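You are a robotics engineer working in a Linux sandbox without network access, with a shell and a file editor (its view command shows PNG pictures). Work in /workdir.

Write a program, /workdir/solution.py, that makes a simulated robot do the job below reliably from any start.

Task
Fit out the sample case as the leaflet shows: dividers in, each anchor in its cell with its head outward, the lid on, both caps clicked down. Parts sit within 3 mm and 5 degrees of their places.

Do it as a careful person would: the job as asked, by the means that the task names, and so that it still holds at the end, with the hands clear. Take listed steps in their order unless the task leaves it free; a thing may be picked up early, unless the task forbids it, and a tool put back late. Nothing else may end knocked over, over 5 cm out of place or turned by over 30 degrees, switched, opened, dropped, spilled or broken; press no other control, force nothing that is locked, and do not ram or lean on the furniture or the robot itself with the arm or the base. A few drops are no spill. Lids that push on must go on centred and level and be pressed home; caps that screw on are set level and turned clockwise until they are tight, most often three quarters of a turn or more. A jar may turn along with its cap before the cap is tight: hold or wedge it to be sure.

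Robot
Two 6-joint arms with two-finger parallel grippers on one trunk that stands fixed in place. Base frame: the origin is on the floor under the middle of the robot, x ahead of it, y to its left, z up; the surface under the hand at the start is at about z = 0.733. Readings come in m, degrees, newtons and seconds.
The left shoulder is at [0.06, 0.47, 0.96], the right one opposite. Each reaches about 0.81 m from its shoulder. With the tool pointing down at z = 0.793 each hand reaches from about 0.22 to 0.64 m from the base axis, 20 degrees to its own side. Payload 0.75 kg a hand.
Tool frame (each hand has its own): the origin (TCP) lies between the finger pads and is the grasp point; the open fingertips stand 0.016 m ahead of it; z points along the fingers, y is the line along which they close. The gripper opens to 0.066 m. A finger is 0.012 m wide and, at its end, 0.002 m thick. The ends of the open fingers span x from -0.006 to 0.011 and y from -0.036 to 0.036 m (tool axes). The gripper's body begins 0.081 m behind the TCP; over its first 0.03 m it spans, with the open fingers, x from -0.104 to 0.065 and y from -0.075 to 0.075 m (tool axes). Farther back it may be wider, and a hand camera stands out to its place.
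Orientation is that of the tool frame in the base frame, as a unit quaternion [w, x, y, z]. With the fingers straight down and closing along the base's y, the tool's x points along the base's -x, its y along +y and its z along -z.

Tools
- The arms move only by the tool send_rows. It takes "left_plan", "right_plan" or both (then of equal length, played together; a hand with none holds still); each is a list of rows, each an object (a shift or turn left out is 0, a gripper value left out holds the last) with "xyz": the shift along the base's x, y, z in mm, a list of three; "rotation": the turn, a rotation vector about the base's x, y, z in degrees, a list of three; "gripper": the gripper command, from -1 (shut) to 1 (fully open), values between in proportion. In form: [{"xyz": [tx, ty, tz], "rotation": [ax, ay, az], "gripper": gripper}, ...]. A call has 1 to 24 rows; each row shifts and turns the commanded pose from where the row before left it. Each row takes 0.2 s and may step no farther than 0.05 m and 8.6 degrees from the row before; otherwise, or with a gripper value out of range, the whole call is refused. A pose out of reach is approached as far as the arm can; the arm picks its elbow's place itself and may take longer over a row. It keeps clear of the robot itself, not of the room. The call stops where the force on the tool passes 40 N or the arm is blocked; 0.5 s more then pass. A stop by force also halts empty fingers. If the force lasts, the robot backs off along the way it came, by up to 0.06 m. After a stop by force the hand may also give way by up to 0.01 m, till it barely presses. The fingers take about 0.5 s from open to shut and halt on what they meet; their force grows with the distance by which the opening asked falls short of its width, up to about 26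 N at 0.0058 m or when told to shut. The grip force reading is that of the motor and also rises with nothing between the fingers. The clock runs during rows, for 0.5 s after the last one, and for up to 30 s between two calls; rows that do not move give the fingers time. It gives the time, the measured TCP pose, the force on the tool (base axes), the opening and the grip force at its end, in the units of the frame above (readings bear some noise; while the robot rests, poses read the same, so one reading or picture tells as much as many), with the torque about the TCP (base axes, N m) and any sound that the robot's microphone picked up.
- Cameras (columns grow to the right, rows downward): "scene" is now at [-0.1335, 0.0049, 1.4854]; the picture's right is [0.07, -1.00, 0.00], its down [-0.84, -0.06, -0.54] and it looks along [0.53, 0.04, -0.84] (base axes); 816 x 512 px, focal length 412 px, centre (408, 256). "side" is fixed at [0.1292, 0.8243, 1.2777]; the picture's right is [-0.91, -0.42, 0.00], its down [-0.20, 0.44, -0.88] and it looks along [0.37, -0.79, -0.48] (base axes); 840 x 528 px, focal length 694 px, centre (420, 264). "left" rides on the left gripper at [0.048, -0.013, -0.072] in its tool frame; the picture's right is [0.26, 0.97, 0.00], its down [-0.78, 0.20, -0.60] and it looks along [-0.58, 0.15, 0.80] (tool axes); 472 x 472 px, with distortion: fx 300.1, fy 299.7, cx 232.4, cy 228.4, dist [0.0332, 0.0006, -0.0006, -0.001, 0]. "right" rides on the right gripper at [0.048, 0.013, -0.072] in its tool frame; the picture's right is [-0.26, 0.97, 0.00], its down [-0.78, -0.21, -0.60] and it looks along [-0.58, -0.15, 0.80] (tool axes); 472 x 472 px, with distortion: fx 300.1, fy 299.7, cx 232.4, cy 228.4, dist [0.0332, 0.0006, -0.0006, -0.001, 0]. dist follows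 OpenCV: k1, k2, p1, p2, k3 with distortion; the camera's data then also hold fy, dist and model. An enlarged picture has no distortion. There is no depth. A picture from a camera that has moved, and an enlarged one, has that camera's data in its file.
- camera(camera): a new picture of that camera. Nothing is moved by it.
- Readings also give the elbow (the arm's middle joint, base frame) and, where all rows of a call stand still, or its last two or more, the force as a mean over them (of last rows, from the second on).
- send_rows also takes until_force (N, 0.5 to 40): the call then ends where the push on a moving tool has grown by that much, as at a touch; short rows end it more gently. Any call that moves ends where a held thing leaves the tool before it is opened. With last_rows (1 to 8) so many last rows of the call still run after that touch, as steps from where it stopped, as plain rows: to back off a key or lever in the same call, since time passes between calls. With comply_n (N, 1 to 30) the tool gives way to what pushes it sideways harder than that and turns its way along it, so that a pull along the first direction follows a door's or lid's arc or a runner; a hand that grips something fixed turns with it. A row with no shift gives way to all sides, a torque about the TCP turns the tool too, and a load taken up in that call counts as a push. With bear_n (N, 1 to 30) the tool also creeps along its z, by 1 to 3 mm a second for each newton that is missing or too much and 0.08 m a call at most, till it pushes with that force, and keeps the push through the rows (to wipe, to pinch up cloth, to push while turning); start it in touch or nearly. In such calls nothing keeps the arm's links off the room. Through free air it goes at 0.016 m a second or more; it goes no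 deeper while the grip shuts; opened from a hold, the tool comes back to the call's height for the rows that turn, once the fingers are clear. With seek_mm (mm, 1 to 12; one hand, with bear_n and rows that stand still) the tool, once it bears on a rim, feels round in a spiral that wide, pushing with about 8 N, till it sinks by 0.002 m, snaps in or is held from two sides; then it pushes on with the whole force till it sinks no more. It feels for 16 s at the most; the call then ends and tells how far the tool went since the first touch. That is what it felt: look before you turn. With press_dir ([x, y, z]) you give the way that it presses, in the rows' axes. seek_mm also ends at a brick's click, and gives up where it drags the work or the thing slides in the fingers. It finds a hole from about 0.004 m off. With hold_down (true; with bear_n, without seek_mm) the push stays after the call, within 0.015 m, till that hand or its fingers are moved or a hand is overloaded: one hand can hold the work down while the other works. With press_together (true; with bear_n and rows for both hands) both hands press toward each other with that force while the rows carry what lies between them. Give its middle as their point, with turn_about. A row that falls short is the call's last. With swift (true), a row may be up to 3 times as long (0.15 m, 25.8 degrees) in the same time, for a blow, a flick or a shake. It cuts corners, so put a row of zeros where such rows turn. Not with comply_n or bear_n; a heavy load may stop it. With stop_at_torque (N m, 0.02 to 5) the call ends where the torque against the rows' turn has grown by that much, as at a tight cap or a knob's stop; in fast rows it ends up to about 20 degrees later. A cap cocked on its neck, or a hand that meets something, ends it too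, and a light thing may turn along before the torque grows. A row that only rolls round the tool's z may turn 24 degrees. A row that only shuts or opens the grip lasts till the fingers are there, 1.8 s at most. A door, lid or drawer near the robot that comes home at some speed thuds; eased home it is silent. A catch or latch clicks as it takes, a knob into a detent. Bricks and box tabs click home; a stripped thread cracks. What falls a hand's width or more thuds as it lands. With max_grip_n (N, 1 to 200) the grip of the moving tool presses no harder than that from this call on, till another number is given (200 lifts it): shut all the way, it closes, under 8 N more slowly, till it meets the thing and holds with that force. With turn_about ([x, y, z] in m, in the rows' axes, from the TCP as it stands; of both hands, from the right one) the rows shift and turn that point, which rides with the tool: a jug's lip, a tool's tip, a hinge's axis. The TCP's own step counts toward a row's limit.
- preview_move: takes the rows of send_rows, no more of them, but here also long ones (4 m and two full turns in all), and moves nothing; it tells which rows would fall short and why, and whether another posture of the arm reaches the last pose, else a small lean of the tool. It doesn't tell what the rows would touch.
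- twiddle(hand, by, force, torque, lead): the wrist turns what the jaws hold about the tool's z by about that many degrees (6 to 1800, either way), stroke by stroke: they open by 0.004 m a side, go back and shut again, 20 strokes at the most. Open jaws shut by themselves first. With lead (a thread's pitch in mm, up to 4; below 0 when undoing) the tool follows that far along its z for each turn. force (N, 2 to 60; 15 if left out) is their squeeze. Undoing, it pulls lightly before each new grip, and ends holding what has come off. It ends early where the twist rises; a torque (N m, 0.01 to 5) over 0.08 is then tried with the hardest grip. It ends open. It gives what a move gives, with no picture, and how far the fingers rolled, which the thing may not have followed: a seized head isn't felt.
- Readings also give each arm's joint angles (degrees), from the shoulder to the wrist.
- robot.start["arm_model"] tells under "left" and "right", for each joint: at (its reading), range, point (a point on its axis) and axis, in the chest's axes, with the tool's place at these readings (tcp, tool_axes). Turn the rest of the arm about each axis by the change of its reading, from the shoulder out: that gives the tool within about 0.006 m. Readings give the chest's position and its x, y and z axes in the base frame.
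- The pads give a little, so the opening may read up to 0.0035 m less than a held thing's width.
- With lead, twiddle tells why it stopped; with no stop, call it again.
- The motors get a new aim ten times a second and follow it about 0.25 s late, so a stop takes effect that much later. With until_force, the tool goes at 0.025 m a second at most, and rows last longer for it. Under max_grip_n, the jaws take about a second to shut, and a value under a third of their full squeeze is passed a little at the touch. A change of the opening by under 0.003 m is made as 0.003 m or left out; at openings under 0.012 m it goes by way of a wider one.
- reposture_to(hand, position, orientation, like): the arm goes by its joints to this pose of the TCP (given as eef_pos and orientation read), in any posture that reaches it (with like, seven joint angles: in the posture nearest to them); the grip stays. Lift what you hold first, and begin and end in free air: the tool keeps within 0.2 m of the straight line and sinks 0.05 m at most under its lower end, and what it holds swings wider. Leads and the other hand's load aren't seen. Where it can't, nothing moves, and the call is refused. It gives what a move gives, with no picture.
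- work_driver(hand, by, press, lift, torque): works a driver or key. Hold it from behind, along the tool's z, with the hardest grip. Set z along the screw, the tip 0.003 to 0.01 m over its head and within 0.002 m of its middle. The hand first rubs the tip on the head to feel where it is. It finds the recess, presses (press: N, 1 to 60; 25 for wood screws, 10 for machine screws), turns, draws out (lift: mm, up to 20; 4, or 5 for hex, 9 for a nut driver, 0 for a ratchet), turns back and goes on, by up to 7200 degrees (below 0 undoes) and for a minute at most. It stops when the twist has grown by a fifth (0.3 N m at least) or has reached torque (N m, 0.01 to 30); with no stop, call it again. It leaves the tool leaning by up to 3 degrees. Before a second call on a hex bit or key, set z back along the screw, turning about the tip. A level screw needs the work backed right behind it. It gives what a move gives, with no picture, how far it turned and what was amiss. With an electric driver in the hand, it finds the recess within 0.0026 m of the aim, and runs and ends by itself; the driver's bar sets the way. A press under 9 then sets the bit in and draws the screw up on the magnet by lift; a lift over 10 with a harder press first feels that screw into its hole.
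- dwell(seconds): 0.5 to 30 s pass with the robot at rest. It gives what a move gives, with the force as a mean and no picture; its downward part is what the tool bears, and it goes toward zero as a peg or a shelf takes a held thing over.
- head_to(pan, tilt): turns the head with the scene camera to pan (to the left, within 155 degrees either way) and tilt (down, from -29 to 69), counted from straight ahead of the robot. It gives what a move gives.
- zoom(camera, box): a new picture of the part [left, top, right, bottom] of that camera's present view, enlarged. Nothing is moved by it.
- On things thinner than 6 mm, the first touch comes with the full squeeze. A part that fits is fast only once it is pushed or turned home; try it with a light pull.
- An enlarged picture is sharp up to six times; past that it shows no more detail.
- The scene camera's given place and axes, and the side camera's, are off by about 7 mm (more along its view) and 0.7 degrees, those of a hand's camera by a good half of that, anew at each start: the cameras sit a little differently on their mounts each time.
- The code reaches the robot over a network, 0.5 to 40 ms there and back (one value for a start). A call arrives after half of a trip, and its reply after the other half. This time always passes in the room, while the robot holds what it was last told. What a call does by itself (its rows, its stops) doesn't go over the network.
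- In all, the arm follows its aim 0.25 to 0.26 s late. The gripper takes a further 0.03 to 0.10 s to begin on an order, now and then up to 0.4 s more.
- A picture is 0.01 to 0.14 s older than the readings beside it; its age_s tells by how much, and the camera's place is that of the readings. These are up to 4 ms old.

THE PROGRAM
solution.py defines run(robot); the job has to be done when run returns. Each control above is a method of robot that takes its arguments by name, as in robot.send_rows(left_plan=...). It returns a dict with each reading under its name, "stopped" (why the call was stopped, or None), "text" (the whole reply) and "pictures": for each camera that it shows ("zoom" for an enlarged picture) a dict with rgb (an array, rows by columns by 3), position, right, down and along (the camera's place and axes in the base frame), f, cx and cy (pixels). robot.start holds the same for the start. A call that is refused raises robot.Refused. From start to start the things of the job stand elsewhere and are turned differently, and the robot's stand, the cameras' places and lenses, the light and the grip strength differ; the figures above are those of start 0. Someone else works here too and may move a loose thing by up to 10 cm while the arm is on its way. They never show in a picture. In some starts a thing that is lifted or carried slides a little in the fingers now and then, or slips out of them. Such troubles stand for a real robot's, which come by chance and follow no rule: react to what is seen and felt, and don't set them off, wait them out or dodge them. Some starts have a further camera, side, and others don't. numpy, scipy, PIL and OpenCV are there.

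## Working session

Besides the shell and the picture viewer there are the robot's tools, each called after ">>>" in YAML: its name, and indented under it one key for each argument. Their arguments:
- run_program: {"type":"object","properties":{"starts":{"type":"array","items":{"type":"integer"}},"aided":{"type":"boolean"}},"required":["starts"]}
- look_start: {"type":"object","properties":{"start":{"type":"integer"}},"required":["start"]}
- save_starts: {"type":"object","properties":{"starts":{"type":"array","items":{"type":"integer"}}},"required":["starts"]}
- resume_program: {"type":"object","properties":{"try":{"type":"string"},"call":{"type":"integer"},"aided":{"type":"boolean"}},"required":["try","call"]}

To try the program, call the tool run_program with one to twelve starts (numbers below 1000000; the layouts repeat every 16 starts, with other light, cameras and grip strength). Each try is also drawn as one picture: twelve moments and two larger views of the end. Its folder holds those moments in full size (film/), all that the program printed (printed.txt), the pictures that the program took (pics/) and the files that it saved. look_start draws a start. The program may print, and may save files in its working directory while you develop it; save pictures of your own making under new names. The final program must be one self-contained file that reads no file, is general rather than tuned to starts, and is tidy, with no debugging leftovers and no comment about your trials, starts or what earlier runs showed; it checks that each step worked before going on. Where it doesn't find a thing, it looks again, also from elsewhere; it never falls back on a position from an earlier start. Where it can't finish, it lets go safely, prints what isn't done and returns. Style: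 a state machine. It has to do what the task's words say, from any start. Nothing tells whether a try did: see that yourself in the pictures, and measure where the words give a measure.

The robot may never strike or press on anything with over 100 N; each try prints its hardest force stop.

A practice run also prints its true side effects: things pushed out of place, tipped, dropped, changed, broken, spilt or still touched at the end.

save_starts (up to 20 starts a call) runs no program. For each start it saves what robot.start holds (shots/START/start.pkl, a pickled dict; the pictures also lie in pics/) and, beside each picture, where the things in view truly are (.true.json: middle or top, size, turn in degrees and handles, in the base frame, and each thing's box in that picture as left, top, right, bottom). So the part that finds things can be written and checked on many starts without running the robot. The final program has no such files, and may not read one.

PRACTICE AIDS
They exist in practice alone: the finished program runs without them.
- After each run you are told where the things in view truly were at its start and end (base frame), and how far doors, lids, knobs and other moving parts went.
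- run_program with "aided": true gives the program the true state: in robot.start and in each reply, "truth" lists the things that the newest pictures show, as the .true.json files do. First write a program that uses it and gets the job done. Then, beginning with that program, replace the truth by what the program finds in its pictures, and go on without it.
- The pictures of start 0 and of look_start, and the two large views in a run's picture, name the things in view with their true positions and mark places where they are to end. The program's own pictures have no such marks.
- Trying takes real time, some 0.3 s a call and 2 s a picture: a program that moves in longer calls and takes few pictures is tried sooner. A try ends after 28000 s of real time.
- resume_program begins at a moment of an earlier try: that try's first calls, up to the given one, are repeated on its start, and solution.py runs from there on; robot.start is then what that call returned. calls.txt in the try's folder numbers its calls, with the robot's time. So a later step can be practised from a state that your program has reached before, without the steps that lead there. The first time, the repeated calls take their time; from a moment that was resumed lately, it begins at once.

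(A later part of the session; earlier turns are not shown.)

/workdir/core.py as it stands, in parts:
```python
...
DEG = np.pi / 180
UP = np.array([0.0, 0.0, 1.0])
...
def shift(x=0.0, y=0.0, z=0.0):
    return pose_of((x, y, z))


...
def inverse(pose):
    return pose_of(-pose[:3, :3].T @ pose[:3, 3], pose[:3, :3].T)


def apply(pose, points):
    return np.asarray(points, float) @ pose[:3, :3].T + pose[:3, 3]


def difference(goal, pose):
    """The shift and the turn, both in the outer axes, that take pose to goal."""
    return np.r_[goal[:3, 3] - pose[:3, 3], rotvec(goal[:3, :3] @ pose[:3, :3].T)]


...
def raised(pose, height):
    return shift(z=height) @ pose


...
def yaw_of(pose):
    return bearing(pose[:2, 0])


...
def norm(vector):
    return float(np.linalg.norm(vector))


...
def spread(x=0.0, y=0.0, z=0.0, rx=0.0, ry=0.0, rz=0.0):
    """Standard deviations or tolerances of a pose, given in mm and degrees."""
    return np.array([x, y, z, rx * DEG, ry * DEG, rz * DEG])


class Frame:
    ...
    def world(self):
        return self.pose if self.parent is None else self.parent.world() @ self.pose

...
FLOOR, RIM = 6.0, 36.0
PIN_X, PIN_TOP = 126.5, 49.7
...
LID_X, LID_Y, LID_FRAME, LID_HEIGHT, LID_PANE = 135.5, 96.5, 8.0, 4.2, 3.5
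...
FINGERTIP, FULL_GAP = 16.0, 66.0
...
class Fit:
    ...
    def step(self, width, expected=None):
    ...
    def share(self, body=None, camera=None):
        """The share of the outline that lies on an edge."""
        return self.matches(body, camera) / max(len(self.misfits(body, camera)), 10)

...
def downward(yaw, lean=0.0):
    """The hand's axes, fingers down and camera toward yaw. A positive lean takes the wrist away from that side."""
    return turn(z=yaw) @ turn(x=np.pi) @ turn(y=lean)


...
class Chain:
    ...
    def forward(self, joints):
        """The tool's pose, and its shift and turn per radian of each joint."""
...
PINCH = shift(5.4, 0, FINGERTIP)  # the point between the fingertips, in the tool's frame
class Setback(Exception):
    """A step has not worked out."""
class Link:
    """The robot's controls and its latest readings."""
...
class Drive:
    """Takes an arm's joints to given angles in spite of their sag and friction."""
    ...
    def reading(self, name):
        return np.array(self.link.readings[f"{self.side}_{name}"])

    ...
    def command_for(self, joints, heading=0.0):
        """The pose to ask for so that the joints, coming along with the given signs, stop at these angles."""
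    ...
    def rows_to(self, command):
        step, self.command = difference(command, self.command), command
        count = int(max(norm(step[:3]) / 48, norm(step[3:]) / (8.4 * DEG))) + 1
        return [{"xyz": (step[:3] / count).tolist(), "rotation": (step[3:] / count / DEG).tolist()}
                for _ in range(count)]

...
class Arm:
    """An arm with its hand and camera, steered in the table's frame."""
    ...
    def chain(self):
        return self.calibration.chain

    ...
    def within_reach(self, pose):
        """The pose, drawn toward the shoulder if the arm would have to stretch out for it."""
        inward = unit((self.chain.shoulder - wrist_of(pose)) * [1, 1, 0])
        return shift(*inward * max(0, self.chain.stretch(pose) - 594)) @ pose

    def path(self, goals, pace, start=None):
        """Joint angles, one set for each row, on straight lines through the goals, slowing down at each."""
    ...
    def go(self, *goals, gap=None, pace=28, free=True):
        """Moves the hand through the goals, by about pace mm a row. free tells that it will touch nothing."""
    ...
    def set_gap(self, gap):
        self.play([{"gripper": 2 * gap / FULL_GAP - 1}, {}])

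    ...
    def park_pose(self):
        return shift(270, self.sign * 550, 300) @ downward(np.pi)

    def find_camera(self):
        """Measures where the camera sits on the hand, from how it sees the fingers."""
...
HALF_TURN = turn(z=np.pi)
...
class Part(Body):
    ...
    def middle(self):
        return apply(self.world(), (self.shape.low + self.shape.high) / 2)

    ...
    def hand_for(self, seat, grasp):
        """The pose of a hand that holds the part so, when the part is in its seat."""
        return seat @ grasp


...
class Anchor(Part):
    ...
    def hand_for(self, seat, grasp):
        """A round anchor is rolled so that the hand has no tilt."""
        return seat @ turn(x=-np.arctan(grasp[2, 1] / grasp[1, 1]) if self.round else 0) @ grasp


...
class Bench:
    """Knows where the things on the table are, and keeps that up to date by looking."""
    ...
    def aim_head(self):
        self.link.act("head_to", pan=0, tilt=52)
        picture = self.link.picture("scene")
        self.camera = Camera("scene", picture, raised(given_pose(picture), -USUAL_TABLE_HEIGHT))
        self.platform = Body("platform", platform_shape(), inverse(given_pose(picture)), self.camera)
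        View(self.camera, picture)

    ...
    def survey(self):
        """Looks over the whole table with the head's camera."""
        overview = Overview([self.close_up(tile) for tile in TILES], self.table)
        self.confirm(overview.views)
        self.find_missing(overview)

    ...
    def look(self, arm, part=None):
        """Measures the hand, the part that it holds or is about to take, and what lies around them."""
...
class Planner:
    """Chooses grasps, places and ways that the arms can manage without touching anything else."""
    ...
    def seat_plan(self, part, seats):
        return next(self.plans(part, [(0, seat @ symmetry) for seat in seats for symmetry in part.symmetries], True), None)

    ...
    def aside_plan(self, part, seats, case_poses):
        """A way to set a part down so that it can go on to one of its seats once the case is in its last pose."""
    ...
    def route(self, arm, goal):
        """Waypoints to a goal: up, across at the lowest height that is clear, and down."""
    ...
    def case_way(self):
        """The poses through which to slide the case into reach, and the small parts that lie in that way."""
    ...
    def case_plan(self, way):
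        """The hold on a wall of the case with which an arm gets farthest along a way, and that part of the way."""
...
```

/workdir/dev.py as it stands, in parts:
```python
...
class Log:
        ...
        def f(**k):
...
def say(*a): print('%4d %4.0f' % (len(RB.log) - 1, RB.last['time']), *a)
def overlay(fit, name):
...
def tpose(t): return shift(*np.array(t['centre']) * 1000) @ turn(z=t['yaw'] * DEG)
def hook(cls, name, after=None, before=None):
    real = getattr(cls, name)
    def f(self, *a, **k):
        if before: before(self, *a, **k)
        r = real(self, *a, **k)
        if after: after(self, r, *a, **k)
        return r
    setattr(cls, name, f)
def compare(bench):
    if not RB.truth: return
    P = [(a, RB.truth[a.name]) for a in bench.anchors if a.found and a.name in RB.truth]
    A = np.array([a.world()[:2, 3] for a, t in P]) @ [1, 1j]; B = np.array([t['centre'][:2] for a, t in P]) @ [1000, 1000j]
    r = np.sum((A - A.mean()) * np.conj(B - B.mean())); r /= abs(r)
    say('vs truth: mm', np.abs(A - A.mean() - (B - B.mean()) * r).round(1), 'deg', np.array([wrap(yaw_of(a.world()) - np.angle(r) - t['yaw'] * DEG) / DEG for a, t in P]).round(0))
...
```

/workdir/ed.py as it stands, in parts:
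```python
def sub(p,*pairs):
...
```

```bash
cd /workdir && cat src/85_plans.py dev.py build.sh ed.py tmp/t19.py tmp/m1.py
```

```text
# ---------------------------------------------------------------------------------------------- plans

Plan = collections.namedtuple("Plan", "arm part grasp target final")
Plan.__doc__ = "Which arm takes which part how, and its target: a seat in the case if final, else a pose on the table."

MAX_STRAIN = 1.13


class Planner:
    """Chooses grasps, places and ways that the arms can manage without touching anything else."""

    def __init__(self, bench):
        self.bench, self.arms = bench, bench.arms
        self.palm = palm_shape().wireframe(14)
        self.fingers = {k: finger_shape(k, BLACK).wireframe(4) for k in (-1, 1)}

    def hand_points(self, gap):
        return np.vstack([self.palm] + [points + [0, k * gap / 2, 0] for k, points in self.fingers.items()])

    def clearance(self, points, ignore=(), limit=20.0):
        """How near the points come to the things on the table and to the robot's platform."""
        return min(body.shape.distance(apply(inverse(body.world()), points), limit)
                   for body in self.bench.scenery() + [self.bench.platform] if body not in ignore)

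    def effort(self, arm, pose, gap, ignore):
        """What speaks against holding the hand so: strain and lack of room."""
        strain = arm.chain.strain(pose)
        if strain > MAX_STRAIN:
            return np.inf
        points = apply(pose, self.hand_points(gap))
        room = min(self.clearance(points, ignore), points[:len(self.palm), 2].min())
        return strain ** 2 + max(0, 1 - room / 8) ** 2 * 3 if room > 0 else np.inf

    def plans(self, part, targets, final):
        """Yields the ways to take a part to targets, given as (handicap, pose), the easiest first.

        The poses are seats in the case if final, else they are counted from the table.
        """
        picks = [(grasp.cost + self.effort(arm, part.world() @ grasp.pose, grasp.gap, [part]), arm, grasp)
                 for arm, grasp in itertools.product(self.arms, part.grasps(final))]
        picks = sorted((pick for pick in picks if pick[0] < np.inf), key=first)[:None if final else 10]
        options = sorted(((cost + handicap, arm, grasp, target) for cost, arm, grasp in picks
                          for handicap, target in targets), key=first)
        ready = []
        for cost, arm, grasp, target in options:
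            while ready and ready[0][0] <= cost:
                yield ready.pop(0)[1]
            if final:
                put = raised(part.hand_for(self.bench.case.world() @ target, grasp.pose), 24)
            else:
                put = part.hand_for(target, grasp.pose)
            cost += self.effort(arm, put, grasp.width if final else grasp.gap, [part])
            cost += 0.03 * norm(difference(put, part.world() @ grasp.pose)[3:])
            if cost < np.inf:
                ready = sorted(ready + [(cost, Plan(arm, part, grasp, target, final))], key=first)
        yield from (plan for _, plan in ready)

    def seat_plan(self, part, seats):
        return next(self.plans(part, [(0, seat @ symmetry) for seat in seats for symmetry in part.symmetries], True), None)

    def free_places(self, part, case_poses):
        """Poses on the table, with handicaps, in which a part is easy to take and clear of the case in all its poses."""
        taken = np.float32(~self.bench.table)
        taken[:cells_of([225, 0])[0]] = 1
        for other in self.bench.found():
            if other is not part:
                paint(taken, other.corners(12 if other.shape.high[2] > 25 else 0), 1)
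        for pose in case_poses:
            paint(taken, apply(pose, patch(PIN_X + 20, CASE_Y + 20)), 1)
        room = cv2.distanceTransform(np.uint8(taken == 0), cv2.DIST_L2, 5) * GRID_STEP
        spots = np.array(list(itertools.product(range(260, 620, 10), range(-600, 601, 10))), float)
        stretch = np.min([np.linalg.norm(spots - arm.chain.shoulder[:2], axis=1) for arm in self.arms], axis=0)
        way = np.linalg.norm(spots - part.middle()[:2], axis=1)
        places = []
        for yaw in np.arange(-180, 180, 30) * DEG:
            lie = turn(z=yaw_of(part.world()) + yaw) @ part.lies[0]
            line = apply(lie, np.linspace(*part.ends(), 7))[:, :2]
            free = np.minimum(room[cells_of(spots[:, None] + line)].min(axis=1) + 10, room[cells_of(spots)])
            cost = way / 500 + np.maximum(0, 50 - free) / 15 + np.maximum(0, stretch - 490) / 60
            cost[(free < 30) | (stretch > 600) | (stretch < 240)] = np.inf
            for _ in range(12):
                if cost.min() < np.inf:
                    places.append((cost.min(), shift(*spots[cost.argmin()]) @ lie))
                    cost[np.linalg.norm(spots - spots[cost.argmin()], axis=1) < 70] = np.inf
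        return places

    def aside_plan(self, part, seats, case_poses):
        """A way to set a part down so that it can go on to one of its seats once the case is in its last pose."""
        case, lid = self.bench.case, self.bench.lid
        places = self.free_places(part, case_poses)
        if isinstance(part, Cap) and lid.parent is case:
            places += [(1, lid.world() @ shift(x, y, LID_PANE) @ turn(z=yaw * DEG))
                       for x in (-40, 40) for y in (-50, 50) for yaw in range(0, 360, 30)]
        fallback, dead_ends = None, []
        for plan in self.plans(part, places, False):
            if all(norm(difference(plan.target, other) / spread(150, 150, 30, 40, 40, 40)) > 1 for other in dead_ends):
                with part.imagined_at(plan.target), case.imagined_at(case_poses[-1]):
                    if self.seat_plan(part, seats):
                        return plan
                fallback = fallback or plan
                dead_ends += [plan.target @ symmetry for symmetry in part.symmetries]
        return fallback

    def route(self, arm, goal):
        """Waypoints to a goal: up, across at the lowest height that is clear, and down."""
        points, start = self.hand_points(arm.gap), arm.hand.pose
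        if arm.held:
            points = np.vstack([points, apply(arm.grip.pose @ arm.held.pose, arm.held.bounds)])
        for height in (65, 90, 120, 160):
            ends = [arm.within_reach(raised(pose, max(0, height - apply(pose, points)[:, 2].min())))
                    for pose in (start, goal)]
            poses = [arm.chain.forward(joints)[0] for joints in arm.path(ends[1:], 40, ends[0])]
            if self.clearance(np.vstack([apply(pose, points) for pose in poses])) > 14:
                break
        return ends

    # Moving the case

    def case_stretch(self, pose):
        """How far the arms must stretch, leaning the hands a little, to fill the case at a pose."""
        def stretch(part_middles, points, give):
            arm = min(self.arms, key=lambda arm: norm(arm.chain.shoulder - np.mean(part_middles, axis=0)))
            offsets = np.abs(apply(inverse(pose), arm.chain.shoulder) - points)[:, :2]
            return np.linalg.norm(np.maximum(offsets - give, 0), axis=1).max()

        bench = self.bench
        return max(stretch([anchor.middle() for anchor in bench.anchors[:1]], patch(55.5, 72), (55, 0)),
                   stretch([bench.rack.middle()], patch(0, 54), (55, 0)),
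                   stretch([bench.rack.middle()], patch(0, 0), (0, 35)))

    def case_way(self):
        """The poses through which to slide the case into reach, and the small parts that lie in that way."""
        bench, start = self.bench, self.bench.case.world()
        others = [part for part in bench.found() if bench.case not in part.lineage()]
        outlines = [apply(part.world(), part.bounds[part.bounds[:, 2] == part.shape.low[2]]) for part in others]
        points, firsts = np.vstack(outlines), np.cumsum([0] + [len(outline) for outline in outlines[:-1]])
        small = np.array([isinstance(part, (Anchor, Cap)) for part in others])

        def gaps(pose):
            return np.minimum.reduceat(Case.distances(apply(inverse(pose), points)), firsts)

        def cost_of(goal):
            cells, feet = apply(goal, patch(55.5, 72)), apply(goal, patch(CASE_X - 30, CASE_Y - 35))
            if cells[:, 0].min() < 272 or not bench.table[cells_of(feet)].all():
                return np.inf
            return max(self.case_stretch(goal), 545) + norm(difference(goal, start) / spread(40, 40, 40, 10, 10, 10))

        goals = [shift(x, y) @ turn(z=yaw_of(start) + yaw * DEG)
                 for x in range(345, 430, 8) for y in range(-80, 101, 10) for yaw in range(-90, 91, 10)]
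        best, margins = (cost_of(start) - 10, [start], []), np.minimum(gaps(start) - 2, 12)
        for cost, goal in sorted(((cost_of(goal), goal) for goal in goals), key=first):
            if cost >= best[0]:
                break
            for lag, swerve in ((1, 0), (2, 0), (0.6, 0), (1, -40), (1, 40)):
                way = [shift(y=swerve * np.sin(t * np.pi))
                       @ moved(start, difference(goal, start) * np.repeat([t, t ** lag], 3)) for t in np.arange(11) / 10]
                blocking = (np.min([gaps(pose) for pose in way], axis=0) < margins) | (gaps(goal) < 20)
                total = cost + 4 * blocking.sum() + abs(lag - 1) + abs(swerve) / 10
                if total < best[0] and not np.any(blocking & ~small):
                    best = total, way, list(itertools.compress(others, blocking))
        return best[1:]

    def case_plan(self, way):
        """The hold on a wall of the case with which an arm gets farthest along a way, and that part of the way."""
        case, options = self.bench.case, []
        for arm, grasp in itertools.product(self.arms, case.grasps(False)):
            count = next((i for i, pose in enumerate(way) if arm.chain.stretch(pose @ grasp.pose) > 595), len(way))
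            if count > 2:
                lever = np.cross(grasp.pose[:3, 3], unit((inverse(way[0]) @ way[count - 1] @ grasp.pose - grasp.pose)[:3, 3]))
                options.append((grasp.cost + abs(lever[2]) / 80 + (len(way) - count) / 2, arm, grasp, count))
        best_cost, best = np.inf, None
        for cost, arm, grasp, count in sorted(options, key=first):
            for i in (0, count - 1, count // 2):
                if cost < best_cost:
                    cost += self.effort(arm, way[i] @ grasp.pose, grasp.gap, [case]) / 2
            if cost < best_cost:
                best_cost, best = cost, Plan(arm, case, grasp, way[:count], False)
        return best



# ------------------------------------------------------------------------------- development only
import pickle as _pk, time as _time, traceback as _tb, sys as _sys
np.set_printoptions(precision=2, suppress=True, linewidth=220)
U = spread(1, 1, 1, 1, 1, 1)
class Log:
    def __init__(s, robot):
        s.r = robot; s.log = [('start', {}, s.strip(robot.start))]; s.start = robot.start; s.Refused = robot.Refused; s.last = robot.start; s.tag = ''; s.truth = {}; s.note(robot.start)
    def note(s, r):
        T = r.get('truth') or []
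        for t in T:
            if 'white' not in t['name']: s.truth[t['name']] = t
        s.whites = [t for t in T if 'white' in t['name']] or getattr(s, 'whites', [])
    def strip(s, r):
        o = {k: v for k, v in r.items() if k != 'pictures'}
        o['pictures'] = {c: {**{k: v for k, v in p.items() if k != 'rgb'}, 'shape': p['rgb'].shape} for c, p in r.get('pictures', {}).items()}
        return o
    def __getattr__(s, n):
        def f(**k):
            t = _time.time()
            r = getattr(s.r, n)(**k)
            o = s.strip(r); o['wall'] = _time.time() - t; o['tag'] = s.tag
            s.log.append((n, k, o))
            if 'left_eef_pos' in r: s.last = r
            if r.get('pictures'): s.note(r)
            for l in r['text'].split('\n'):
                if 'sound' in l.lower() or 'heard' in l.lower(): say('   SOUND', l)
            if r.get('stopped'): say('   STOPPED', r['stopped'])
            return r
        return f
    def save(s): _pk.dump(s.log, open('log.pkl', 'wb'))
def say(*a): print('%4d %4.0f' % (len(RB.log) - 1, RB.last['time']), *a)
def overlay(fit, name):
    ims = []
    for view in dict.fromkeys(o.view for o in fit.outlines):
        im = np.uint8(np.clip(view.rgb[..., ::-1] * 1.25, 0, 255)).copy()
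        for o in fit.outlines:
            if o.view is view:
                for p, m in zip(view.project(apply(o.body.world(), o.points)), o.misfit):
                    cv2.circle(im, (int(p[0] * 8), int(p[1] * 8)), 6, (0, 255, 0) if abs(m) < 1.5 else (255, 0, 255), -1, cv2.LINE_AA, 3)
        ims.append(cv2.copyMakeBorder(im, 0, 512 - len(im), 0, 0, cv2.BORDER_CONSTANT))
    if ims: cv2.imwrite('o%04d%s.jpg' % (len(RB.log) - 1, name), np.hstack(ims), [cv2.IMWRITE_JPEG_QUALITY, 80])
def tpose(t): return shift(*np.array(t['centre']) * 1000) @ turn(z=t['yaw'] * DEG)
def hook(cls, name, after=None, before=None):
    real = getattr(cls, name)
    def f(self, *a, **k):
        if before: before(self, *a, **k)
        r = real(self, *a, **k)
        if after: after(self, r, *a, **k)
        return r
    setattr(cls, name, f)
def compare(bench):
    if not RB.truth: return
    P = [(a, RB.truth[a.name]) for a in bench.anchors if a.found and a.name in RB.truth]
    A = np.array([a.world()[:2, 3] for a, t in P]) @ [1, 1j]; B = np.array([t['centre'][:2] for a, t in P]) @ [1000, 1000j]
    r = np.sum((A - A.mean()) * np.conj(B - B.mean())); r /= abs(r)
    say('vs truth: mm', np.abs(A - A.mean() - (B - B.mean()) * r).round(1), 'deg', np.array([wrap(yaw_of(a.world()) - np.angle(r) - t['yaw'] * DEG) / DEG for a, t in P]).round(0))
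_real_run = globals().get('run')
def run(robot):
    global RB
    RB = Log(robot); t = _time.time(); c = _time.process_time()
    try: (globals().get('main') or _real_run)(RB)
    except Exception: print('CRASH'); _tb.print_exc(file=_sys.stdout)
    say('END wall %.0f cpu %.0f' % (_time.time() - t, _time.process_time() - c))
    RB.save(); print('\n' * 3 + ' ' * 2500)
#!/bin/bash
cd /workdir; cat src/[0-9]*.py > core.py
if [ "$1" = dev ]; then cat core.py dev.py $2 > solution.py; elif [ "$1" = final ]; then cp core.py solution.py; fi
def sub(p,*pairs):
    import glob
    if p.isdigit(): p=glob.glob('/workdir/src/%s_*.py'%p)[0]
    s=open(p).read()
    for a,b in zip(pairs[::2],pairs[1::2]):
        if isinstance(a,tuple):
            i=s.index(a[0]); j=s.index(a[1],i+1) if a[1] else len(s); s=s[:i]+b+s[j:]
        else:
            assert s.count(a)>=1,('NOT FOUND',a)
            s=s.replace(a,b)
    open(p,'w').write(s)
import sys,time; sys.path.insert(0,'.')
from core import *; from mock import Mock; from multiprocessing import Pool
np.set_printoptions(precision=0,suppress=True)
def lean(P): return '%d/%d'%(np.arcsin(P[2,0])/DEG,np.arcsin(P[2,1])/DEG)
def job(n):
    m=Mock(n); link=Link(m); b=m.b; b.arms=[Arm(link,s) for s in ('left','right')]; b.table=m.table; b.platform=m.extra[0]; p=Planner(b); t=time.time(); o=[]
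    def aside(part,way,seats=None):
        if seats is None:
            seats=part.seats
            if isinstance(part,Cap): k=1 if part.middle()[1]>=max(c.middle()[1] for c in b.caps) else -1; seats=[max(seats,key=lambda s:k*(way[-1]@s)[1,3])]
        pl=p.aside_plan(part,seats,way)
        if not pl: o.append('NO-ASIDE %s %s'%(part.name,part.middle())); return
        H=part.world()@pl.grasp.pose; o.append('aside[%s %s %s %.1f>%s]'%(part.name[:9],part.middle()[:2],lean(H),pl.arm.chain.strain(H),pl.target[:2,3]) if len(way)==1 else '+'); part.place(pl.target); return True
    for k in range(3):
        way,bl=p.case_way()
        if len(way)==1: break
        o.append('case %s %d -> %s %d str %d'%(way[0][:2,3],yaw_of(way[0])/DEG,way[-1][:2,3],yaw_of(way[-1])/DEG,p.case_stretch(way[-1])))
        for x in bl: aside(x,way)
        pl=p.case_plan(way)
        if not pl: o.append('NO CASE PLAN'); break
        o.append('%s %s %s %d;'%(pl.arm.side,pl.grasp.pose[:2,3],lean(pl.grasp.pose),len(pl.target))); b.case.pose=pl.target[-1]
    o.append('%.0fs\n   '%(time.time()-t)); used=[]
    for x in b.dividers+b.anchors+[b.lid]+b.caps:
        seats=[s for s in x.seats if not any(norm(s[:3,3]-u)<1 for u in used)]; pl=p.seat_plan(x,seats)
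        if not pl and isinstance(x,(Anchor,Cap,Lid)) and aside(x,[b.case.pose],seats): pl=p.seat_plan(x,seats)
        if not pl: o.append('FAIL '+x.name); continue
        H=x.world()@pl.grasp.pose; s1,s2=10*pl.arm.chain.strain(H),10*pl.arm.chain.strain(x.hand_for(b.case.pose@pl.target,pl.grasp.pose)); o+=['%s:%s(%d,%d)'%(x.name[:9],lean(H),s1,s2)]*int(max(s1,s2)>8 or H[2,2]>-.85); x.pose,x.parent=pl.target,b.case; used.append(pl.target[:3,3])
    return '%d '%n+' '.join(o)+' %.0fs'%(time.time()-t)
for r in Pool(2).map(job,eval(sys.argv[1])): print(r.replace('.]',']').replace('. ',' '))
hook(Bench,'try_spot',after=lambda s,r,part,spot,views: None if isinstance(part,Anchor) or r[0]>.72 else say('try',part.name,spot[:2,3],round(r[0],2)))
hook(Bench,'look',after=lambda s,f,arm:(say('look',arm.side,round(f.share(camera=arm.camera),2),round(f.share(camera=s.camera),2),arm.correction/U),overlay(f,'')))
def main(rb):
    link=Link(rb); arms=[Arm(link,s) for s in ('left','right')]
    for a in arms: a.go(a.park_pose(),gap=30); say(difference(a.hand.pose,a.park_pose())/U)
    b=Bench(link,arms); b.aim_head(); b.survey(); compare(b); say('missing',[p.name for p in b.parts if not p.found], 'table', -b.platform.world()[2,3], RB.truth['wooden sample case']['foot_top_z'])
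    for a in arms:
        s=a.sign
        for i,P in enumerate([shift(480,s*380,150)@downward(s*90*DEG,20*DEG),shift(380,s*200,140)@downward(np.pi,10*DEG),shift(400,s*120,140)@downward(-s*120*DEG,10*DEG)]):
            a.go(P); say('miss',difference(a.hand.pose,P)/U)
            if i==0: g=a.camera.pose; say('cam',a.find_camera(),difference(a.camera.pose,g)/U)
            h=a.hand.pose
            try: b.look(a); say('   change',difference(a.hand.pose,h)/U)
            except Setback as e: say(e)
        say(a.calibration.errors/np.r_[[DEG]*6,U,1,1,1])
        P=shift(380,s*60,70)@downward(s*100*DEG,-15*DEG)
        for k in range(5):
            a.go(P); say('miss',difference(a.hand.pose,P)/U); h=a.hand.pose; b.look(a); say('   change',difference(a.hand.pose,h)/U)
            if k>1: P=raised(P,-3)
        a.go(raised(P,80),a.park_pose())
```

```bash
cd /workdir && cat mock.py && ls runs tmp | head -120
```

```text
"""kinematic stand-in for the robot (no contact physics): python3 mock.py LAYOUT ; output in tmp/mock<LAYOUT>/"""
import pickle, sys, os, numpy as np, cv2
import core as C; from core import *
import data, viz
class Mock:
    class Refused(Exception): pass
    def __init__(s,n):
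        s.rng=np.random.default_rng(n); n%=16; s.start=st=pickle.load(open(f'/workdir/shots/{n}/start.pkl','rb')); L,s.table,cam=pickle.load(open('/workdir/tmp/layouts.pkl','rb'))[n]
        log,P=data.load(f'/workdir/runs/00{7+n//8}_start{n}'); s.full=P[0]['pic']; B,s.z0=viz.truth_bodies(P[0]['truth']); s.cam=cam; s.t=0; s.on_move=None
        s.b=b=Bench(None,[]); T={x.name:x.pose for x in B}
        for p in b.parts: p.pose=L.get(p.name,T.get(p.name)); p.found=True
        if np.cos(yaw_of(b.case.pose)-yaw_of(T['wooden sample case']))<0: b.case.pose=b.case.pose@HALF_TURN
        s.extra=[Body('pl',platform_shape(),shift(z=-s.z0)),Body('label',Shape([(RED,box((-60,60),(-96.7,-96),(8,28)))]),parent=b.case)]
        s.A={}
        class Lk: robot=s; readings=st
        for side in ('left','right'):
            d=Drive(Lk,side); e=s.rng.normal(size=15)*Calibration.PRIOR*.9; e[6:12]=[0,0,733-s.z0,0,0,0]
            m=inverse(d.pose())@given_pose(st['pictures'][side])
            s.A[side]=dict(d=d,q=d.joints(),cmd=d.command,true=d.chain.adjusted(e),gap=66.,want=66.,held=None,m=m,mt=m@shift(*s.rng.normal(size=3)*3),hand=Body('h',palm_shape()))
            s.A[side]['hand'].pose=s.A[side]['true'].forward(d.joints())[0]
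    def read(s,stopped=None,text=''):
        r=dict(time=s.t,stopped=stopped,text=text,pictures={})
        for k,a in s.A.items():
            P=a['d'].chain.forward(a['q'])[0]; w=wrist_of(P); sh=a['d'].chain.shoulder
            r.update({k+'_eef_pos':P[:3,3]/1000,k+'_orientation':np.roll(Rotation.from_matrix(P[:3,:3]).as_quat(),1),k+'_joint angles':np.insert(a['q']/DEG,2,0),k+'_finger_gap':a['gap']/1000,k+'_finger_force':20,k+'_force':np.zeros(3),k+'_elbow':((w+sh)/2+UP*np.sqrt(max(0,303**2-norm(w-sh)**2/4)))/1000})
        return r
    def head_to(s,**k): return s.read()
    def dwell(s,seconds): s.t+=seconds; return s.read()
    def release(s,a):
        p=a['held']; a['held']=None; W=p.world(); c=s.b.case; L=inverse(c.world())@W; flat=shift(*W[:2,3])@turn(z=yaw_of(W))
        if p is c: p.place(flat); return
        seat=min(p.seats,key=lambda t:norm(difference(t,L)/spread(1,1,3,9,9,9 if not isinstance(p,Cap) else 1e5)))
        if norm((seat-L)[:2,3])<4.5:
            p.parent=c; p.pose=shift(*(L-seat)[:2,3])@seat if isinstance(p,Anchor) else seat
        else: p.place(flat@(p.lies[0] if not isinstance(p,Divider) else shift(z=1.5)@turn(x=np.pi/2)))
    def send_rows(s,left_plan=None,right_plan=None,**o):
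        for side,rows in (('left',left_plan),('right',right_plan)):
            a=s.A[side]; d=a['d']; assert rows is None or 1<=len(rows)<=24
            for r in rows or []:
                st=np.r_[r.get('xyz',[0,0,0]),np.array(r.get('rotation',[0,0,0]))*DEG]; assert norm(st[:3])<=50 and norm(st[3:])<=8.6*DEG and abs(r.get('gripper',0))<=1; s.t+=.2
                if st.any():
                    a['cmd']=moved(a['cmd'],st); qc=d.chain.solve(a['cmd'])
                    if d.chain.stretch(a['cmd'])>606 or np.any(qc<d.chain.limits[:,0]) or np.any(qc>d.chain.limits[:,1]):
                        print('MOCK reach',side,qc/DEG,d.chain.stretch(a['cmd'])); a['cmd']=d.command_for(a['q']); return s.read(text='out of reach')
                    qc=2*qc-d.chain.refine(d.command_for(qc),qc); a['q']=np.clip(a['q'],qc-d.FRICTION,qc+d.FRICTION); a['hand'].pose=a['true'].forward(a['q'])[0]
                    pts=np.vstack([apply(a['hand'].pose@shift(y=k*a['gap']/2),FW[k]) for k in (-1,1)]+[apply(a['hand'].pose,PW)])
                    for b in s.b.parts+s.extra[:1]+[x['hand'] for x in s.A.values() if x is not a]:
                        if b is not a['held'] and b.shape.distance(apply(inverse(b.world()),pts),1)<-1.2 and getattr(s,'hit',0)!=(b,int(s.t/10)): s.hit=(b,int(s.t/10)); print('MOCK hit',side,b.name)
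                    if s.on_move and s.on_move(s,a): return s.read('the held thing left the tool')
                if 'gripper' in r:
                    w=33*(r['gripper']+1)
                    if a['held'] and w>a['gap']: s.release(a)
                    if not a['held'] and w<a['gap']:
                        ys=np.arange(-a['gap']/2,a['gap']/2,.5); line=apply(a['hand'].pose,[[5.4,y,13] for y in ys])
                        for b in s.b.parts:
                            if b.shape.distance(apply(inverse(b.world()),line),1)<0:
                                ins=np.array([b.shape.distance(apply(inverse(b.world()),[p]),1)<0 for p in line]); b.place(b.world(),a['hand']); b.pose=shift(y=-ys[ins].mean())@b.pose; a['held']=b; a['gap']=ins.sum()*.5-.5; break
                    if not a['held']: a['gap']=w
        s.t+=.5; return s.read()
    def zoom(s,camera,box):
        F=s.full if camera=='scene' else s.start['pictures'][camera]; h,w=s.start['pictures'][camera]['rgb'].shape[:2]; k=w/(box[2]-box[0]); o=dict(F,f=F['f']*k,cx=(F['cx']-box[0])*k,cy=(F['cy']-box[1])*k); pose=s.cam
        B=s.b.parts+s.extra
        for side,a in s.A.items():
            B=B+[Body('f',FS[k],shift(y=k*a['gap']/2),a['hand']) for k in (-1,1)]+[a['hand']]*(side!=camera)
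            if side==camera:
                G=a['d'].chain.forward(a['q'])[0]@a['m']; o.update(position=G[:3,3]/1000,right=G[:3,0],down=G[:3,1],along=G[:3,2]); pose=a['hand'].pose@a['mt']
        v=View.__new__(View); v.camera=Frame(pose); v.f=o['f']; v.centre=np.array([o['cx'],o['cy']])-.5
        rays=v.rays(np.dstack(np.indices((h,w))[::-1]).reshape(-1,2)).reshape(h,w,3); R=rays@pose[:3,:3].T; X=pose[:3,3]-R*pose[2,3]/np.minimum(R[...,2:],-1e-3)
        col=np.where(grown(s.table,8)[cells_of(X)]+((X[...,0]<280)&(abs(X[...,1])<550)&(X[...,0]>190))>0,TABLE,UNKNOWN); dep=np.full((h,w),np.inf)
        for b in B:
            l=inverse(b.world())@pose; px=v.project(apply(b.world(),b.shape.points)); x0,y0=np.clip(px.min(0),0,[w,h]).astype(int); x1,y1=np.clip(px.max(0)+2,0,[w,h]).astype(int)
            if x1>x0 and y1>y0:
                d,c=[q.reshape(y1-y0,x1-x0) for q in b.shape.hit(l[:3,3],rays[y0:y1,x0:x1].reshape(-1,3)@l[:3,:3].T)]; m=d<dep[y0:y1,x0:x1]; dep[y0:y1,x0:x1][m]=d[m]; col[y0:y1,x0:x1][m]=c[m]
        t=np.vstack([PALETTE[:,:3],PALETTE[BLACK,:3]])+[-.1,-.1,np.log(130)]; e=np.exp(np.c_[t[:,0],0*t[:,0],t[:,1]]); rgb=e/e.mean(1,keepdims=True)*np.exp(t[:,2:])-8
        o['rgb']=np.uint8(np.clip(cv2.GaussianBlur(rgb.astype(np.float32)[col],(0,0),.7),0,255))
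        T=[dict(name={'case':'wooden sample case','cross divider':'red cross divider'}.get(p.name,'white long divider' if 'long' in p.name else p.name),centre=(p.middle()+UP*s.z0)/1000,yaw=yaw_of(p.world())/DEG,foot_top_z=[s.z0/1000,0]) for p in [s.b.case]+s.b.dividers+s.b.anchors]
        return dict(pictures={'zoom':o},text='',truth=T)
FS={k:finger_shape(k,BLACK) for k in (-1,1)}; FW={k:FS[k].wireframe(6) for k in FS}; PW=palm_shape().wireframe(15)
if __name__=='__main__':
    import solution
    n=int(sys.argv[1]); m=Mock(n); d=f'/workdir/tmp/mock{n}'; os.system(f'rm -rf {d}; mkdir -p {d}'); os.chdir(d)
    if len(sys.argv)>2: exec(open('/workdir/'+sys.argv[2]).read())
    solution.run(m)
runs:
002_start0
003_start0
004_start0
005_start0
006_start0
007_start0
007_start1
007_start2
007_start3
007_start4
007_start5
007_start6
007_start7
008_start10
008_start11
008_start12
008_start13
008_start14
008_start15
008_start8
008_start9
009_start10
010_start10
010_start15
010_start3
010_start9
011_start10
011_start3

tmp:
a.png
an1.py
an2.py
b.png
bundle.pkl
e0.py
e1.py
e2.py
handfits.pkl
lag.pkl
layouts.pkl
m1.py
mock3
pal.pkl
sc0.png
sc1.png
sc2.png
sc3.png
t1.py
t10.py
t11.py
t12.py
t13.py
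t14.py
t15.py
t16.py
t17.py
t18.py
t19.py
t2.py
t3.py
t4.py
t5.py
t6.py
t7.py
t8.py
t9.py
```

View /workdir/start0/pics/000_scene.png

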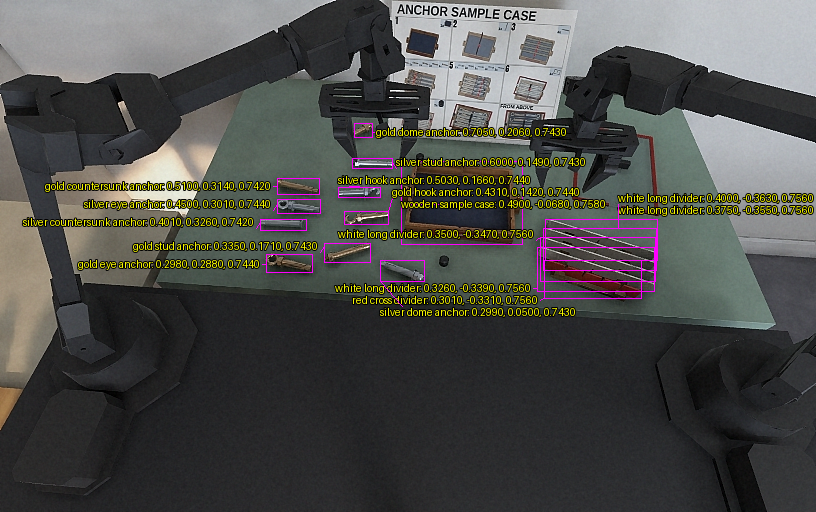

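View /workdir/start0/pics/000_side.png

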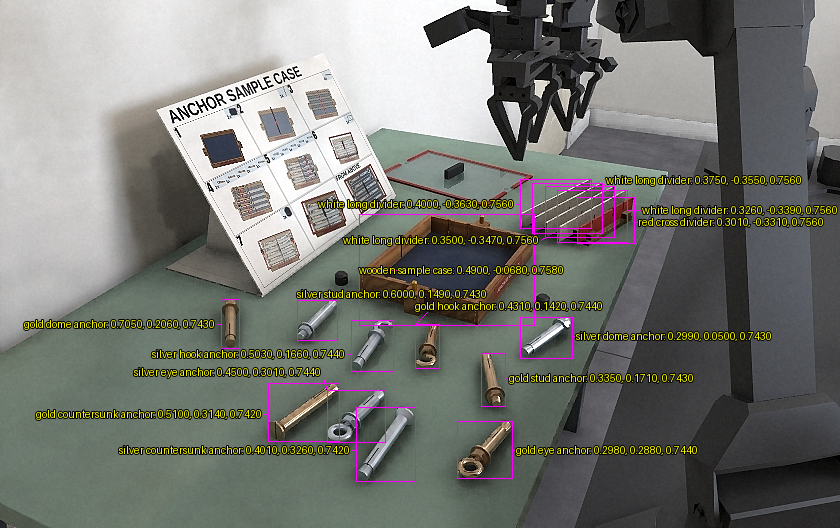

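```bash
cd /workdir && cat > src/88_work.py <<'EOF'

# ------------------------------------------------------------------------------------------- handling

FINGERTIPS = np.array([[5.4, -10, FINGERTIP], [5.4, 10, FINGERTIP]])


class Worker:
    """Carries out plans, and looks before and after each step."""

    def __init__(self, bench, planner):
        self.bench, self.planner, self.arms = bench, planner, bench.arms

    def park(self, arm):
        if norm(difference(arm.park_pose(), arm.hand.pose)[:3]) > 70:
            arm.go(*self.planner.route(arm, arm.park_pose()), pace=32)

    def travel(self, arm, goal, gap=None):
        """Takes a hand through free air to a pose, with the other arm out of the way."""
        for other in self.arms:
            if other is not arm:
                self.park(other)
        goal = arm.within_reach(goal)
        up, over = self.planner.route(arm, goal)
        arm.go(up)
        arm.go(over, goal, gap=gap)

    def line_up(self, arm, part, goal, points, tolerance):
        """Looks and moves by turns until points of the hand's frame are where goal() wants them."""
        for attempt in range(7):
            self.bench.look(arm, part)
            if arm.is_at(goal(), points(), np.array(tolerance) * (1 + attempt / 8)):
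                return
            arm.settle(goal(), points(), np.array(tolerance) * 0.8)
        raise Setback(f"the {arm.side} hand does not come to rest at the {part.name}")

    def grip(self, plan):
        arm, part, grasp = plan.arm, plan.part, plan.grasp

        def above(height):
            return lambda: raised(part.world() @ grasp.pose, height)

        self.travel(arm, above(32)(), grasp.gap)
        self.line_up(arm, part, above(24), lambda: FINGERTIPS, (2.5, 12))
        arm.settle(above(0)(), FINGERTIPS, (1.0, 0.8))
        self.line_up(arm, part, above(0), lambda: FINGERTIPS, (1.3, 1.0))
        arm.set_gap(0)
        if not grasp.width - 4.5 < arm.gap < grasp.width + 2:
            raise Setback(f"the {arm.side} hand has not got hold of the {part.name}")

    def take(self, plan):
        self.grip(plan)
        plan.arm.hold(plan.part)
        plan.arm.go(plan.arm.within_reach(raised(plan.arm.hand.pose, 25)), pace=8)

    def lower(self, plan, stages):
        """Carries the held part over its target, and lines it up at each of the stages (height, tolerance)."""
        arm, part = plan.arm, plan.part

        def above(height):
            def goal():
                target = self.bench.case.world() @ plan.target if plan.final else plan.target
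                return raised(part.hand_for(target, inverse(part.world()) @ arm.hand.pose), height)
            return goal

        def ends():
            return apply(inverse(arm.hand.pose) @ part.world(), part.ends())

        self.travel(arm, above(stages[0][0] + 8)())
        for height, tolerance in stages:
            self.line_up(arm, part, above(height), ends, tolerance)
        return above(0)()

    def let_go(self, plan, gap):
        """Opens the hand, takes the part to lie at its target, and rises."""
        arm, part = plan.arm, plan.part
        arm.set_gap(gap)
        arm.held, part.pose, part.parent = None, plan.target, self.bench.case if plan.final else None
        arm.go(arm.within_reach(raised(arm.hand.pose, 30)), pace=8)

    def set_aside(self, plan):
        self.take(plan)
        plan.arm.go(raised(self.lower(plan, [(10, (6, 12))]), -1), pace=5, free=False)
        self.let_go(plan, plan.grasp.gap)
        self.bench.look(plan.arm, plan.part)

    def seat(self, plan):
        arm, part = plan.arm, plan.part
        self.take(plan)
        home = self.lower(plan, part.stages)
        if part.push:
            arm.go(raised(home, -1), pace=4, free=False)
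            arm.press(part.push)
        self.let_go(plan, arm.gap + part.slack)
        self.bench.look(arm, part)

    def slide_case(self, plan):
        arm, case = plan.arm, plan.part
        self.grip(plan)
        hold = inverse(case.world()) @ arm.hand.pose
        for before, pose in zip(plan.target, plan.target[1:]):
            arm.go(pose @ hold, pace=6, free=False)
            case.pose = pose @ inverse(before) @ case.pose
            self.bench.look(arm, case)
        arm.set_gap(plan.grasp.gap)
        arm.go(arm.within_reach(raised(arm.hand.pose, 45)), pace=10)
        self.bench.look(arm, case)

EOF
cat > tmp/e3.py <<'EOF'
import sys; sys.path.insert(0,'.')
from ed import sub
sub('60',('    def miss(self, goal, points):','    def hold(self'),'''    def is_at(self, goal, points, tolerance):
        """Whether points of the hand's frame are within the tolerance (level, upright) of their places at the goal."""
        miss = apply(self.hand.pose, points) - apply(goal, points)
        return np.linalg.norm(miss[:, :2], axis=1).max() < tolerance[0] and np.abs(miss[:, 2]).max() < tolerance[1]

    def settle(self, goal, points, tolerance):
        """Goes to a goal nearby, with a few more tries if the readings show a miss."""
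        for _ in range(4):
            self.go(goal, pace=6)
            if self.is_at(goal, points, tolerance):
                break

    def press(self, force):
        """Presses straight down with the fingertips, by about force N, and eases off. Gives what was heard."""
        joints = self.drive.joints()
        pose, rates = self.drive.chain.forward(joints)
        give = rates.T @ np.r_[-UP, np.cross(pose[:3, :3] @ PINCH[:3, 3], -UP)] / Drive.STIFFNESS
        forces = np.linspace(0, force, int(force / 2.5) + 2)
        for stroke, heading in ((forces, np.sign(give)), (forces[::-2], 0.0), ([0], 0.0)):
            self.play([row for step in stroke
                       for row in self.drive.rows_to(self.drive.command_for(joints + give * step, heading))] + [{}])

''','''0.06, 0.30]) * DEG
''','''0.06, 0.30]) * DEG
    STIFFNESS = np.array([43, 265, 227, 10, 37, 10]) * 1000  # N mm per radian
''')
sub('70','''    play, symmetries = spread(0.5, 0.1, rx=0.3, rz=0.05), [np.eye(4), HALF_TURN]
''','''    play, symmetries = spread(0.5, 0.1, rx=0.3, rz=0.05), [np.eye(4), HALF_TURN]
    stages, push, slack = [(RIM - FLOOR + 3.5, (0.8, 1.5))], 5, 14
''','''    height, turns = 10, 24
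''','''    height, turns = 10, 24
    stages, push, slack = [(35, (2, 12)), (11, (0.8, 0.8))], 0, 5
''','''    seats, symmetries = [shift(z=RIM)], [np.eye(4), HALF_TURN]
''','''    seats, symmetries = [shift(z=RIM)], [np.eye(4), HALF_TURN]
    stages, push, slack = [(PIN_TOP - RIM + 3.5, (0.8, 1.5))], 5, 18
''','''    play, symmetries = spread(0.5, 0.5), [turn''','''    stages, push, slack = [(PIN_TOP - RIM - LID_PANE + 3, (0.7, 1.2))], 8, 14
    play, symmetries = spread(0.5, 0.5), [turn''')
EOF
python3 tmp/e3.py
cat > tmp/common.py <<'EOF'

def _look(s,f,arm,part=None):
    say('look',arm.side[0],part.name if part else '',*['%.2f'%v for v in (f.share(camera=arm.camera),f.share(camera=s.camera),f.share(part,arm.camera),f.share(part,s.camera))],'dh',(difference(arm.hand.pose,s._h)/U).round(1),*(('grip',(difference(arm.grip.pose,PINCH)/U).round(1)) if arm.held else ())); overlay(f,'')
hook(Bench,'look',after=_look,before=lambda s,arm,part=None:setattr(s,'_h',arm.hand.pose))
hook(Arm,'go',after=lambda s,r,*g,**k:say('  go',g[-1][:3,3].round(0),'miss',(difference(s.hand.pose,g[-1])/U).round(1)))
hook(Arm,'set_gap',after=lambda s,r,g:say('  gap',round(g,1),'->',round(s.gap,1),s.drive.reading('finger_force')))
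hook(Arm,'press',after=lambda s,r,g:say('  pressed',g,s.hand.pose[:3,3],[(np.array(l[2][s.side+'_eef_pos'])*1000).round(1) for l in RB.log[-4:]],RB.log[-3][2][s.side+'_force']))
def true_in_case(part):
    if not RB.truth: return
    C=tpose(RB.truth['wooden sample case']); C[2,3]=RB.truth['wooden sample case']['foot_top_z'][0]*1000
    T=RB.whites if 'long' in part.name else [RB.truth.get({'cross divider':'red cross divider'}.get(part.name,part.name))]
    if T[0] is None: return
    me=apply(inverse(B.case.world()),part.middle()); L=min((inverse(C)@tpose(t) for t in T),key=lambda L:norm(L[:3,3]-me))
    say('TRUE',part.name,L[:3,3].round(1),round(yaw_of(L)/DEG),'seen',me.round(1),round(yaw_of(inverse(B.case.world())@part.world())/DEG,1))
def begin(rb):
    global B,P,W
    link=Link(rb); arms=[Arm(link,s) for s in ('left','right')]
    for a in arms: a.go(a.park_pose(),gap=30)
    B=b=Bench(link,arms); b.aim_head(); b.survey(); compare(b); say('missing',[p.name for p in b.parts if not p.found]); P=Planner(b); W=Worker(b,P)
    for a in arms:
        s=a.sign
        for i,G in enumerate([shift(480,s*380,150)@downward(s*90*DEG,20*DEG),shift(380,s*200,140)@downward(np.pi,10*DEG),shift(400,s*120,140)@downward(-s*120*DEG,10*DEG)]):
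            W.travel(a,G)
            if i==0: a.find_camera()
            try: b.look(a)
            except Setback as e: say(e)
    for a in arms: W.park(a)
    b.survey()
    if np.cos(yaw_of(b.case.pose)-RB.truth['wooden sample case']['yaw']*DEG)<0: b.case.pose=b.case.pose@HALF_TURN
def bring():
    for k in range(3):
        way,bl=P.case_way()
        if len(way)==1: break
        say('WAY',way[0][:2,3],yaw_of(way[0])/DEG,way[-1][:2,3],yaw_of(way[-1])/DEG,[x.name for x in bl])
        for x in bl: say('ASIDE',x.name); W.set_aside(P.aside_plan(x,x.seats,way))
        pl=P.case_plan(way); say('SLIDE',pl.arm.side,pl.grasp.pose[:3,3],len(pl.target)); W.slide_case(pl); say('CASE off',difference(B.case.pose,pl.target[-1])/U)
used=[]
def fit(x):
    seats=[s for s in x.seats if not any(norm(s[:3,3]-u)<1 for u in used)]; pl=P.seat_plan(x,seats)
    if not pl: say('NO PLAN',x.name); return
    say('SEAT',x.name,pl.arm.side); W.seat(pl); used.append(pl.target[:3,3]); true_in_case(x); return pl
EOF
cat > tmp/m2.py <<'EOF'
def main(rb):
    begin(rb); bring()
    for x in B.dividers+B.anchors[:5]: fit(x)
EOF
cat > build.sh <<'EOF'
#!/bin/bash
cd /workdir; cat src/[0-9]*.py > core.py
if [ "$1" = dev ]; then shift; cat core.py dev.py "$@" > solution.py; elif [ "$1" = final ]; then cp core.py solution.py; fi
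EOF
./build.sh dev tmp/common.py tmp/m2.py; export OMP_NUM_THREADS=1; time python3 mock.py 3 > tmp/mock3.txt; grep -v '  go\|look\|gap' tmp/mock3.txt | cut -c1-200 | head -60
```

```text
  24    8 vs truth: mm [0.3 0.9 0.1 0.1 0.1 0.4 1.  0.2 0.1 0.1] deg [ 0.  0.  0.  0.  0. -0.  0.  0.  0.  0.]
  24    8 missing []
  60   56 WAY [526.31 -31.39] -90.83921873575582 [345.  40.] -90.83921873575582 ['gold stud anchor', 'silver dome anchor', 'second cap']
  60   56 ASIDE gold stud anchor
  80   82 ASIDE silver dome anchor
 100  107 ASIDE second cap
 119  131 SLIDE left [-113.5   -63.42   34.84] 11
 161  162 CASE off [ 0.38 -0.11 -0.   -0.    0.    0.06]
 161  162 SEAT cross divider right
 183  194   pressed 5 [301.74  37.03  27.58] [array([322.3,  34.8, 771.5]), array([319.3,  31.7, 763.6]), array([319.9,  31.5, 763.6]), array([320.2,  31.3, 763.6])] [0. 0. 0.]
CRASH
Traceback (most recent call last):
  File "/workdir/solution.py", line 1723, in run
    try: (globals().get('main') or _real_run)(RB)
         ~~~~~~~~~~~~~~~~~~~~~~~~~~~~~~~~~~~~^^^^
  File "/workdir/solution.py", line 1770, in main
    for x in B.dividers+B.anchors[:5]: fit(x)
                                       ~~~^^^
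  File "/workdir/solution.py", line 1767, in fit
    say('SEAT',x.name,pl.arm.side); W.seat(pl); used.append(pl.target[:3,3]); true_in_case(x); return pl
                                    ~~~~~~^^^^
  File "/workdir/solution.py", line 1648, in seat
  File "/workdir/solution.py", line 1709, in f
    r = real(self, *a, **k)
solution.Setback: the cross divider is not where it was
 187  196 END wall 65 cpu 65



                                                                                                                                                                                                        
real	1m6.027s
user	0m59.708s
sys	0m6.236s
```

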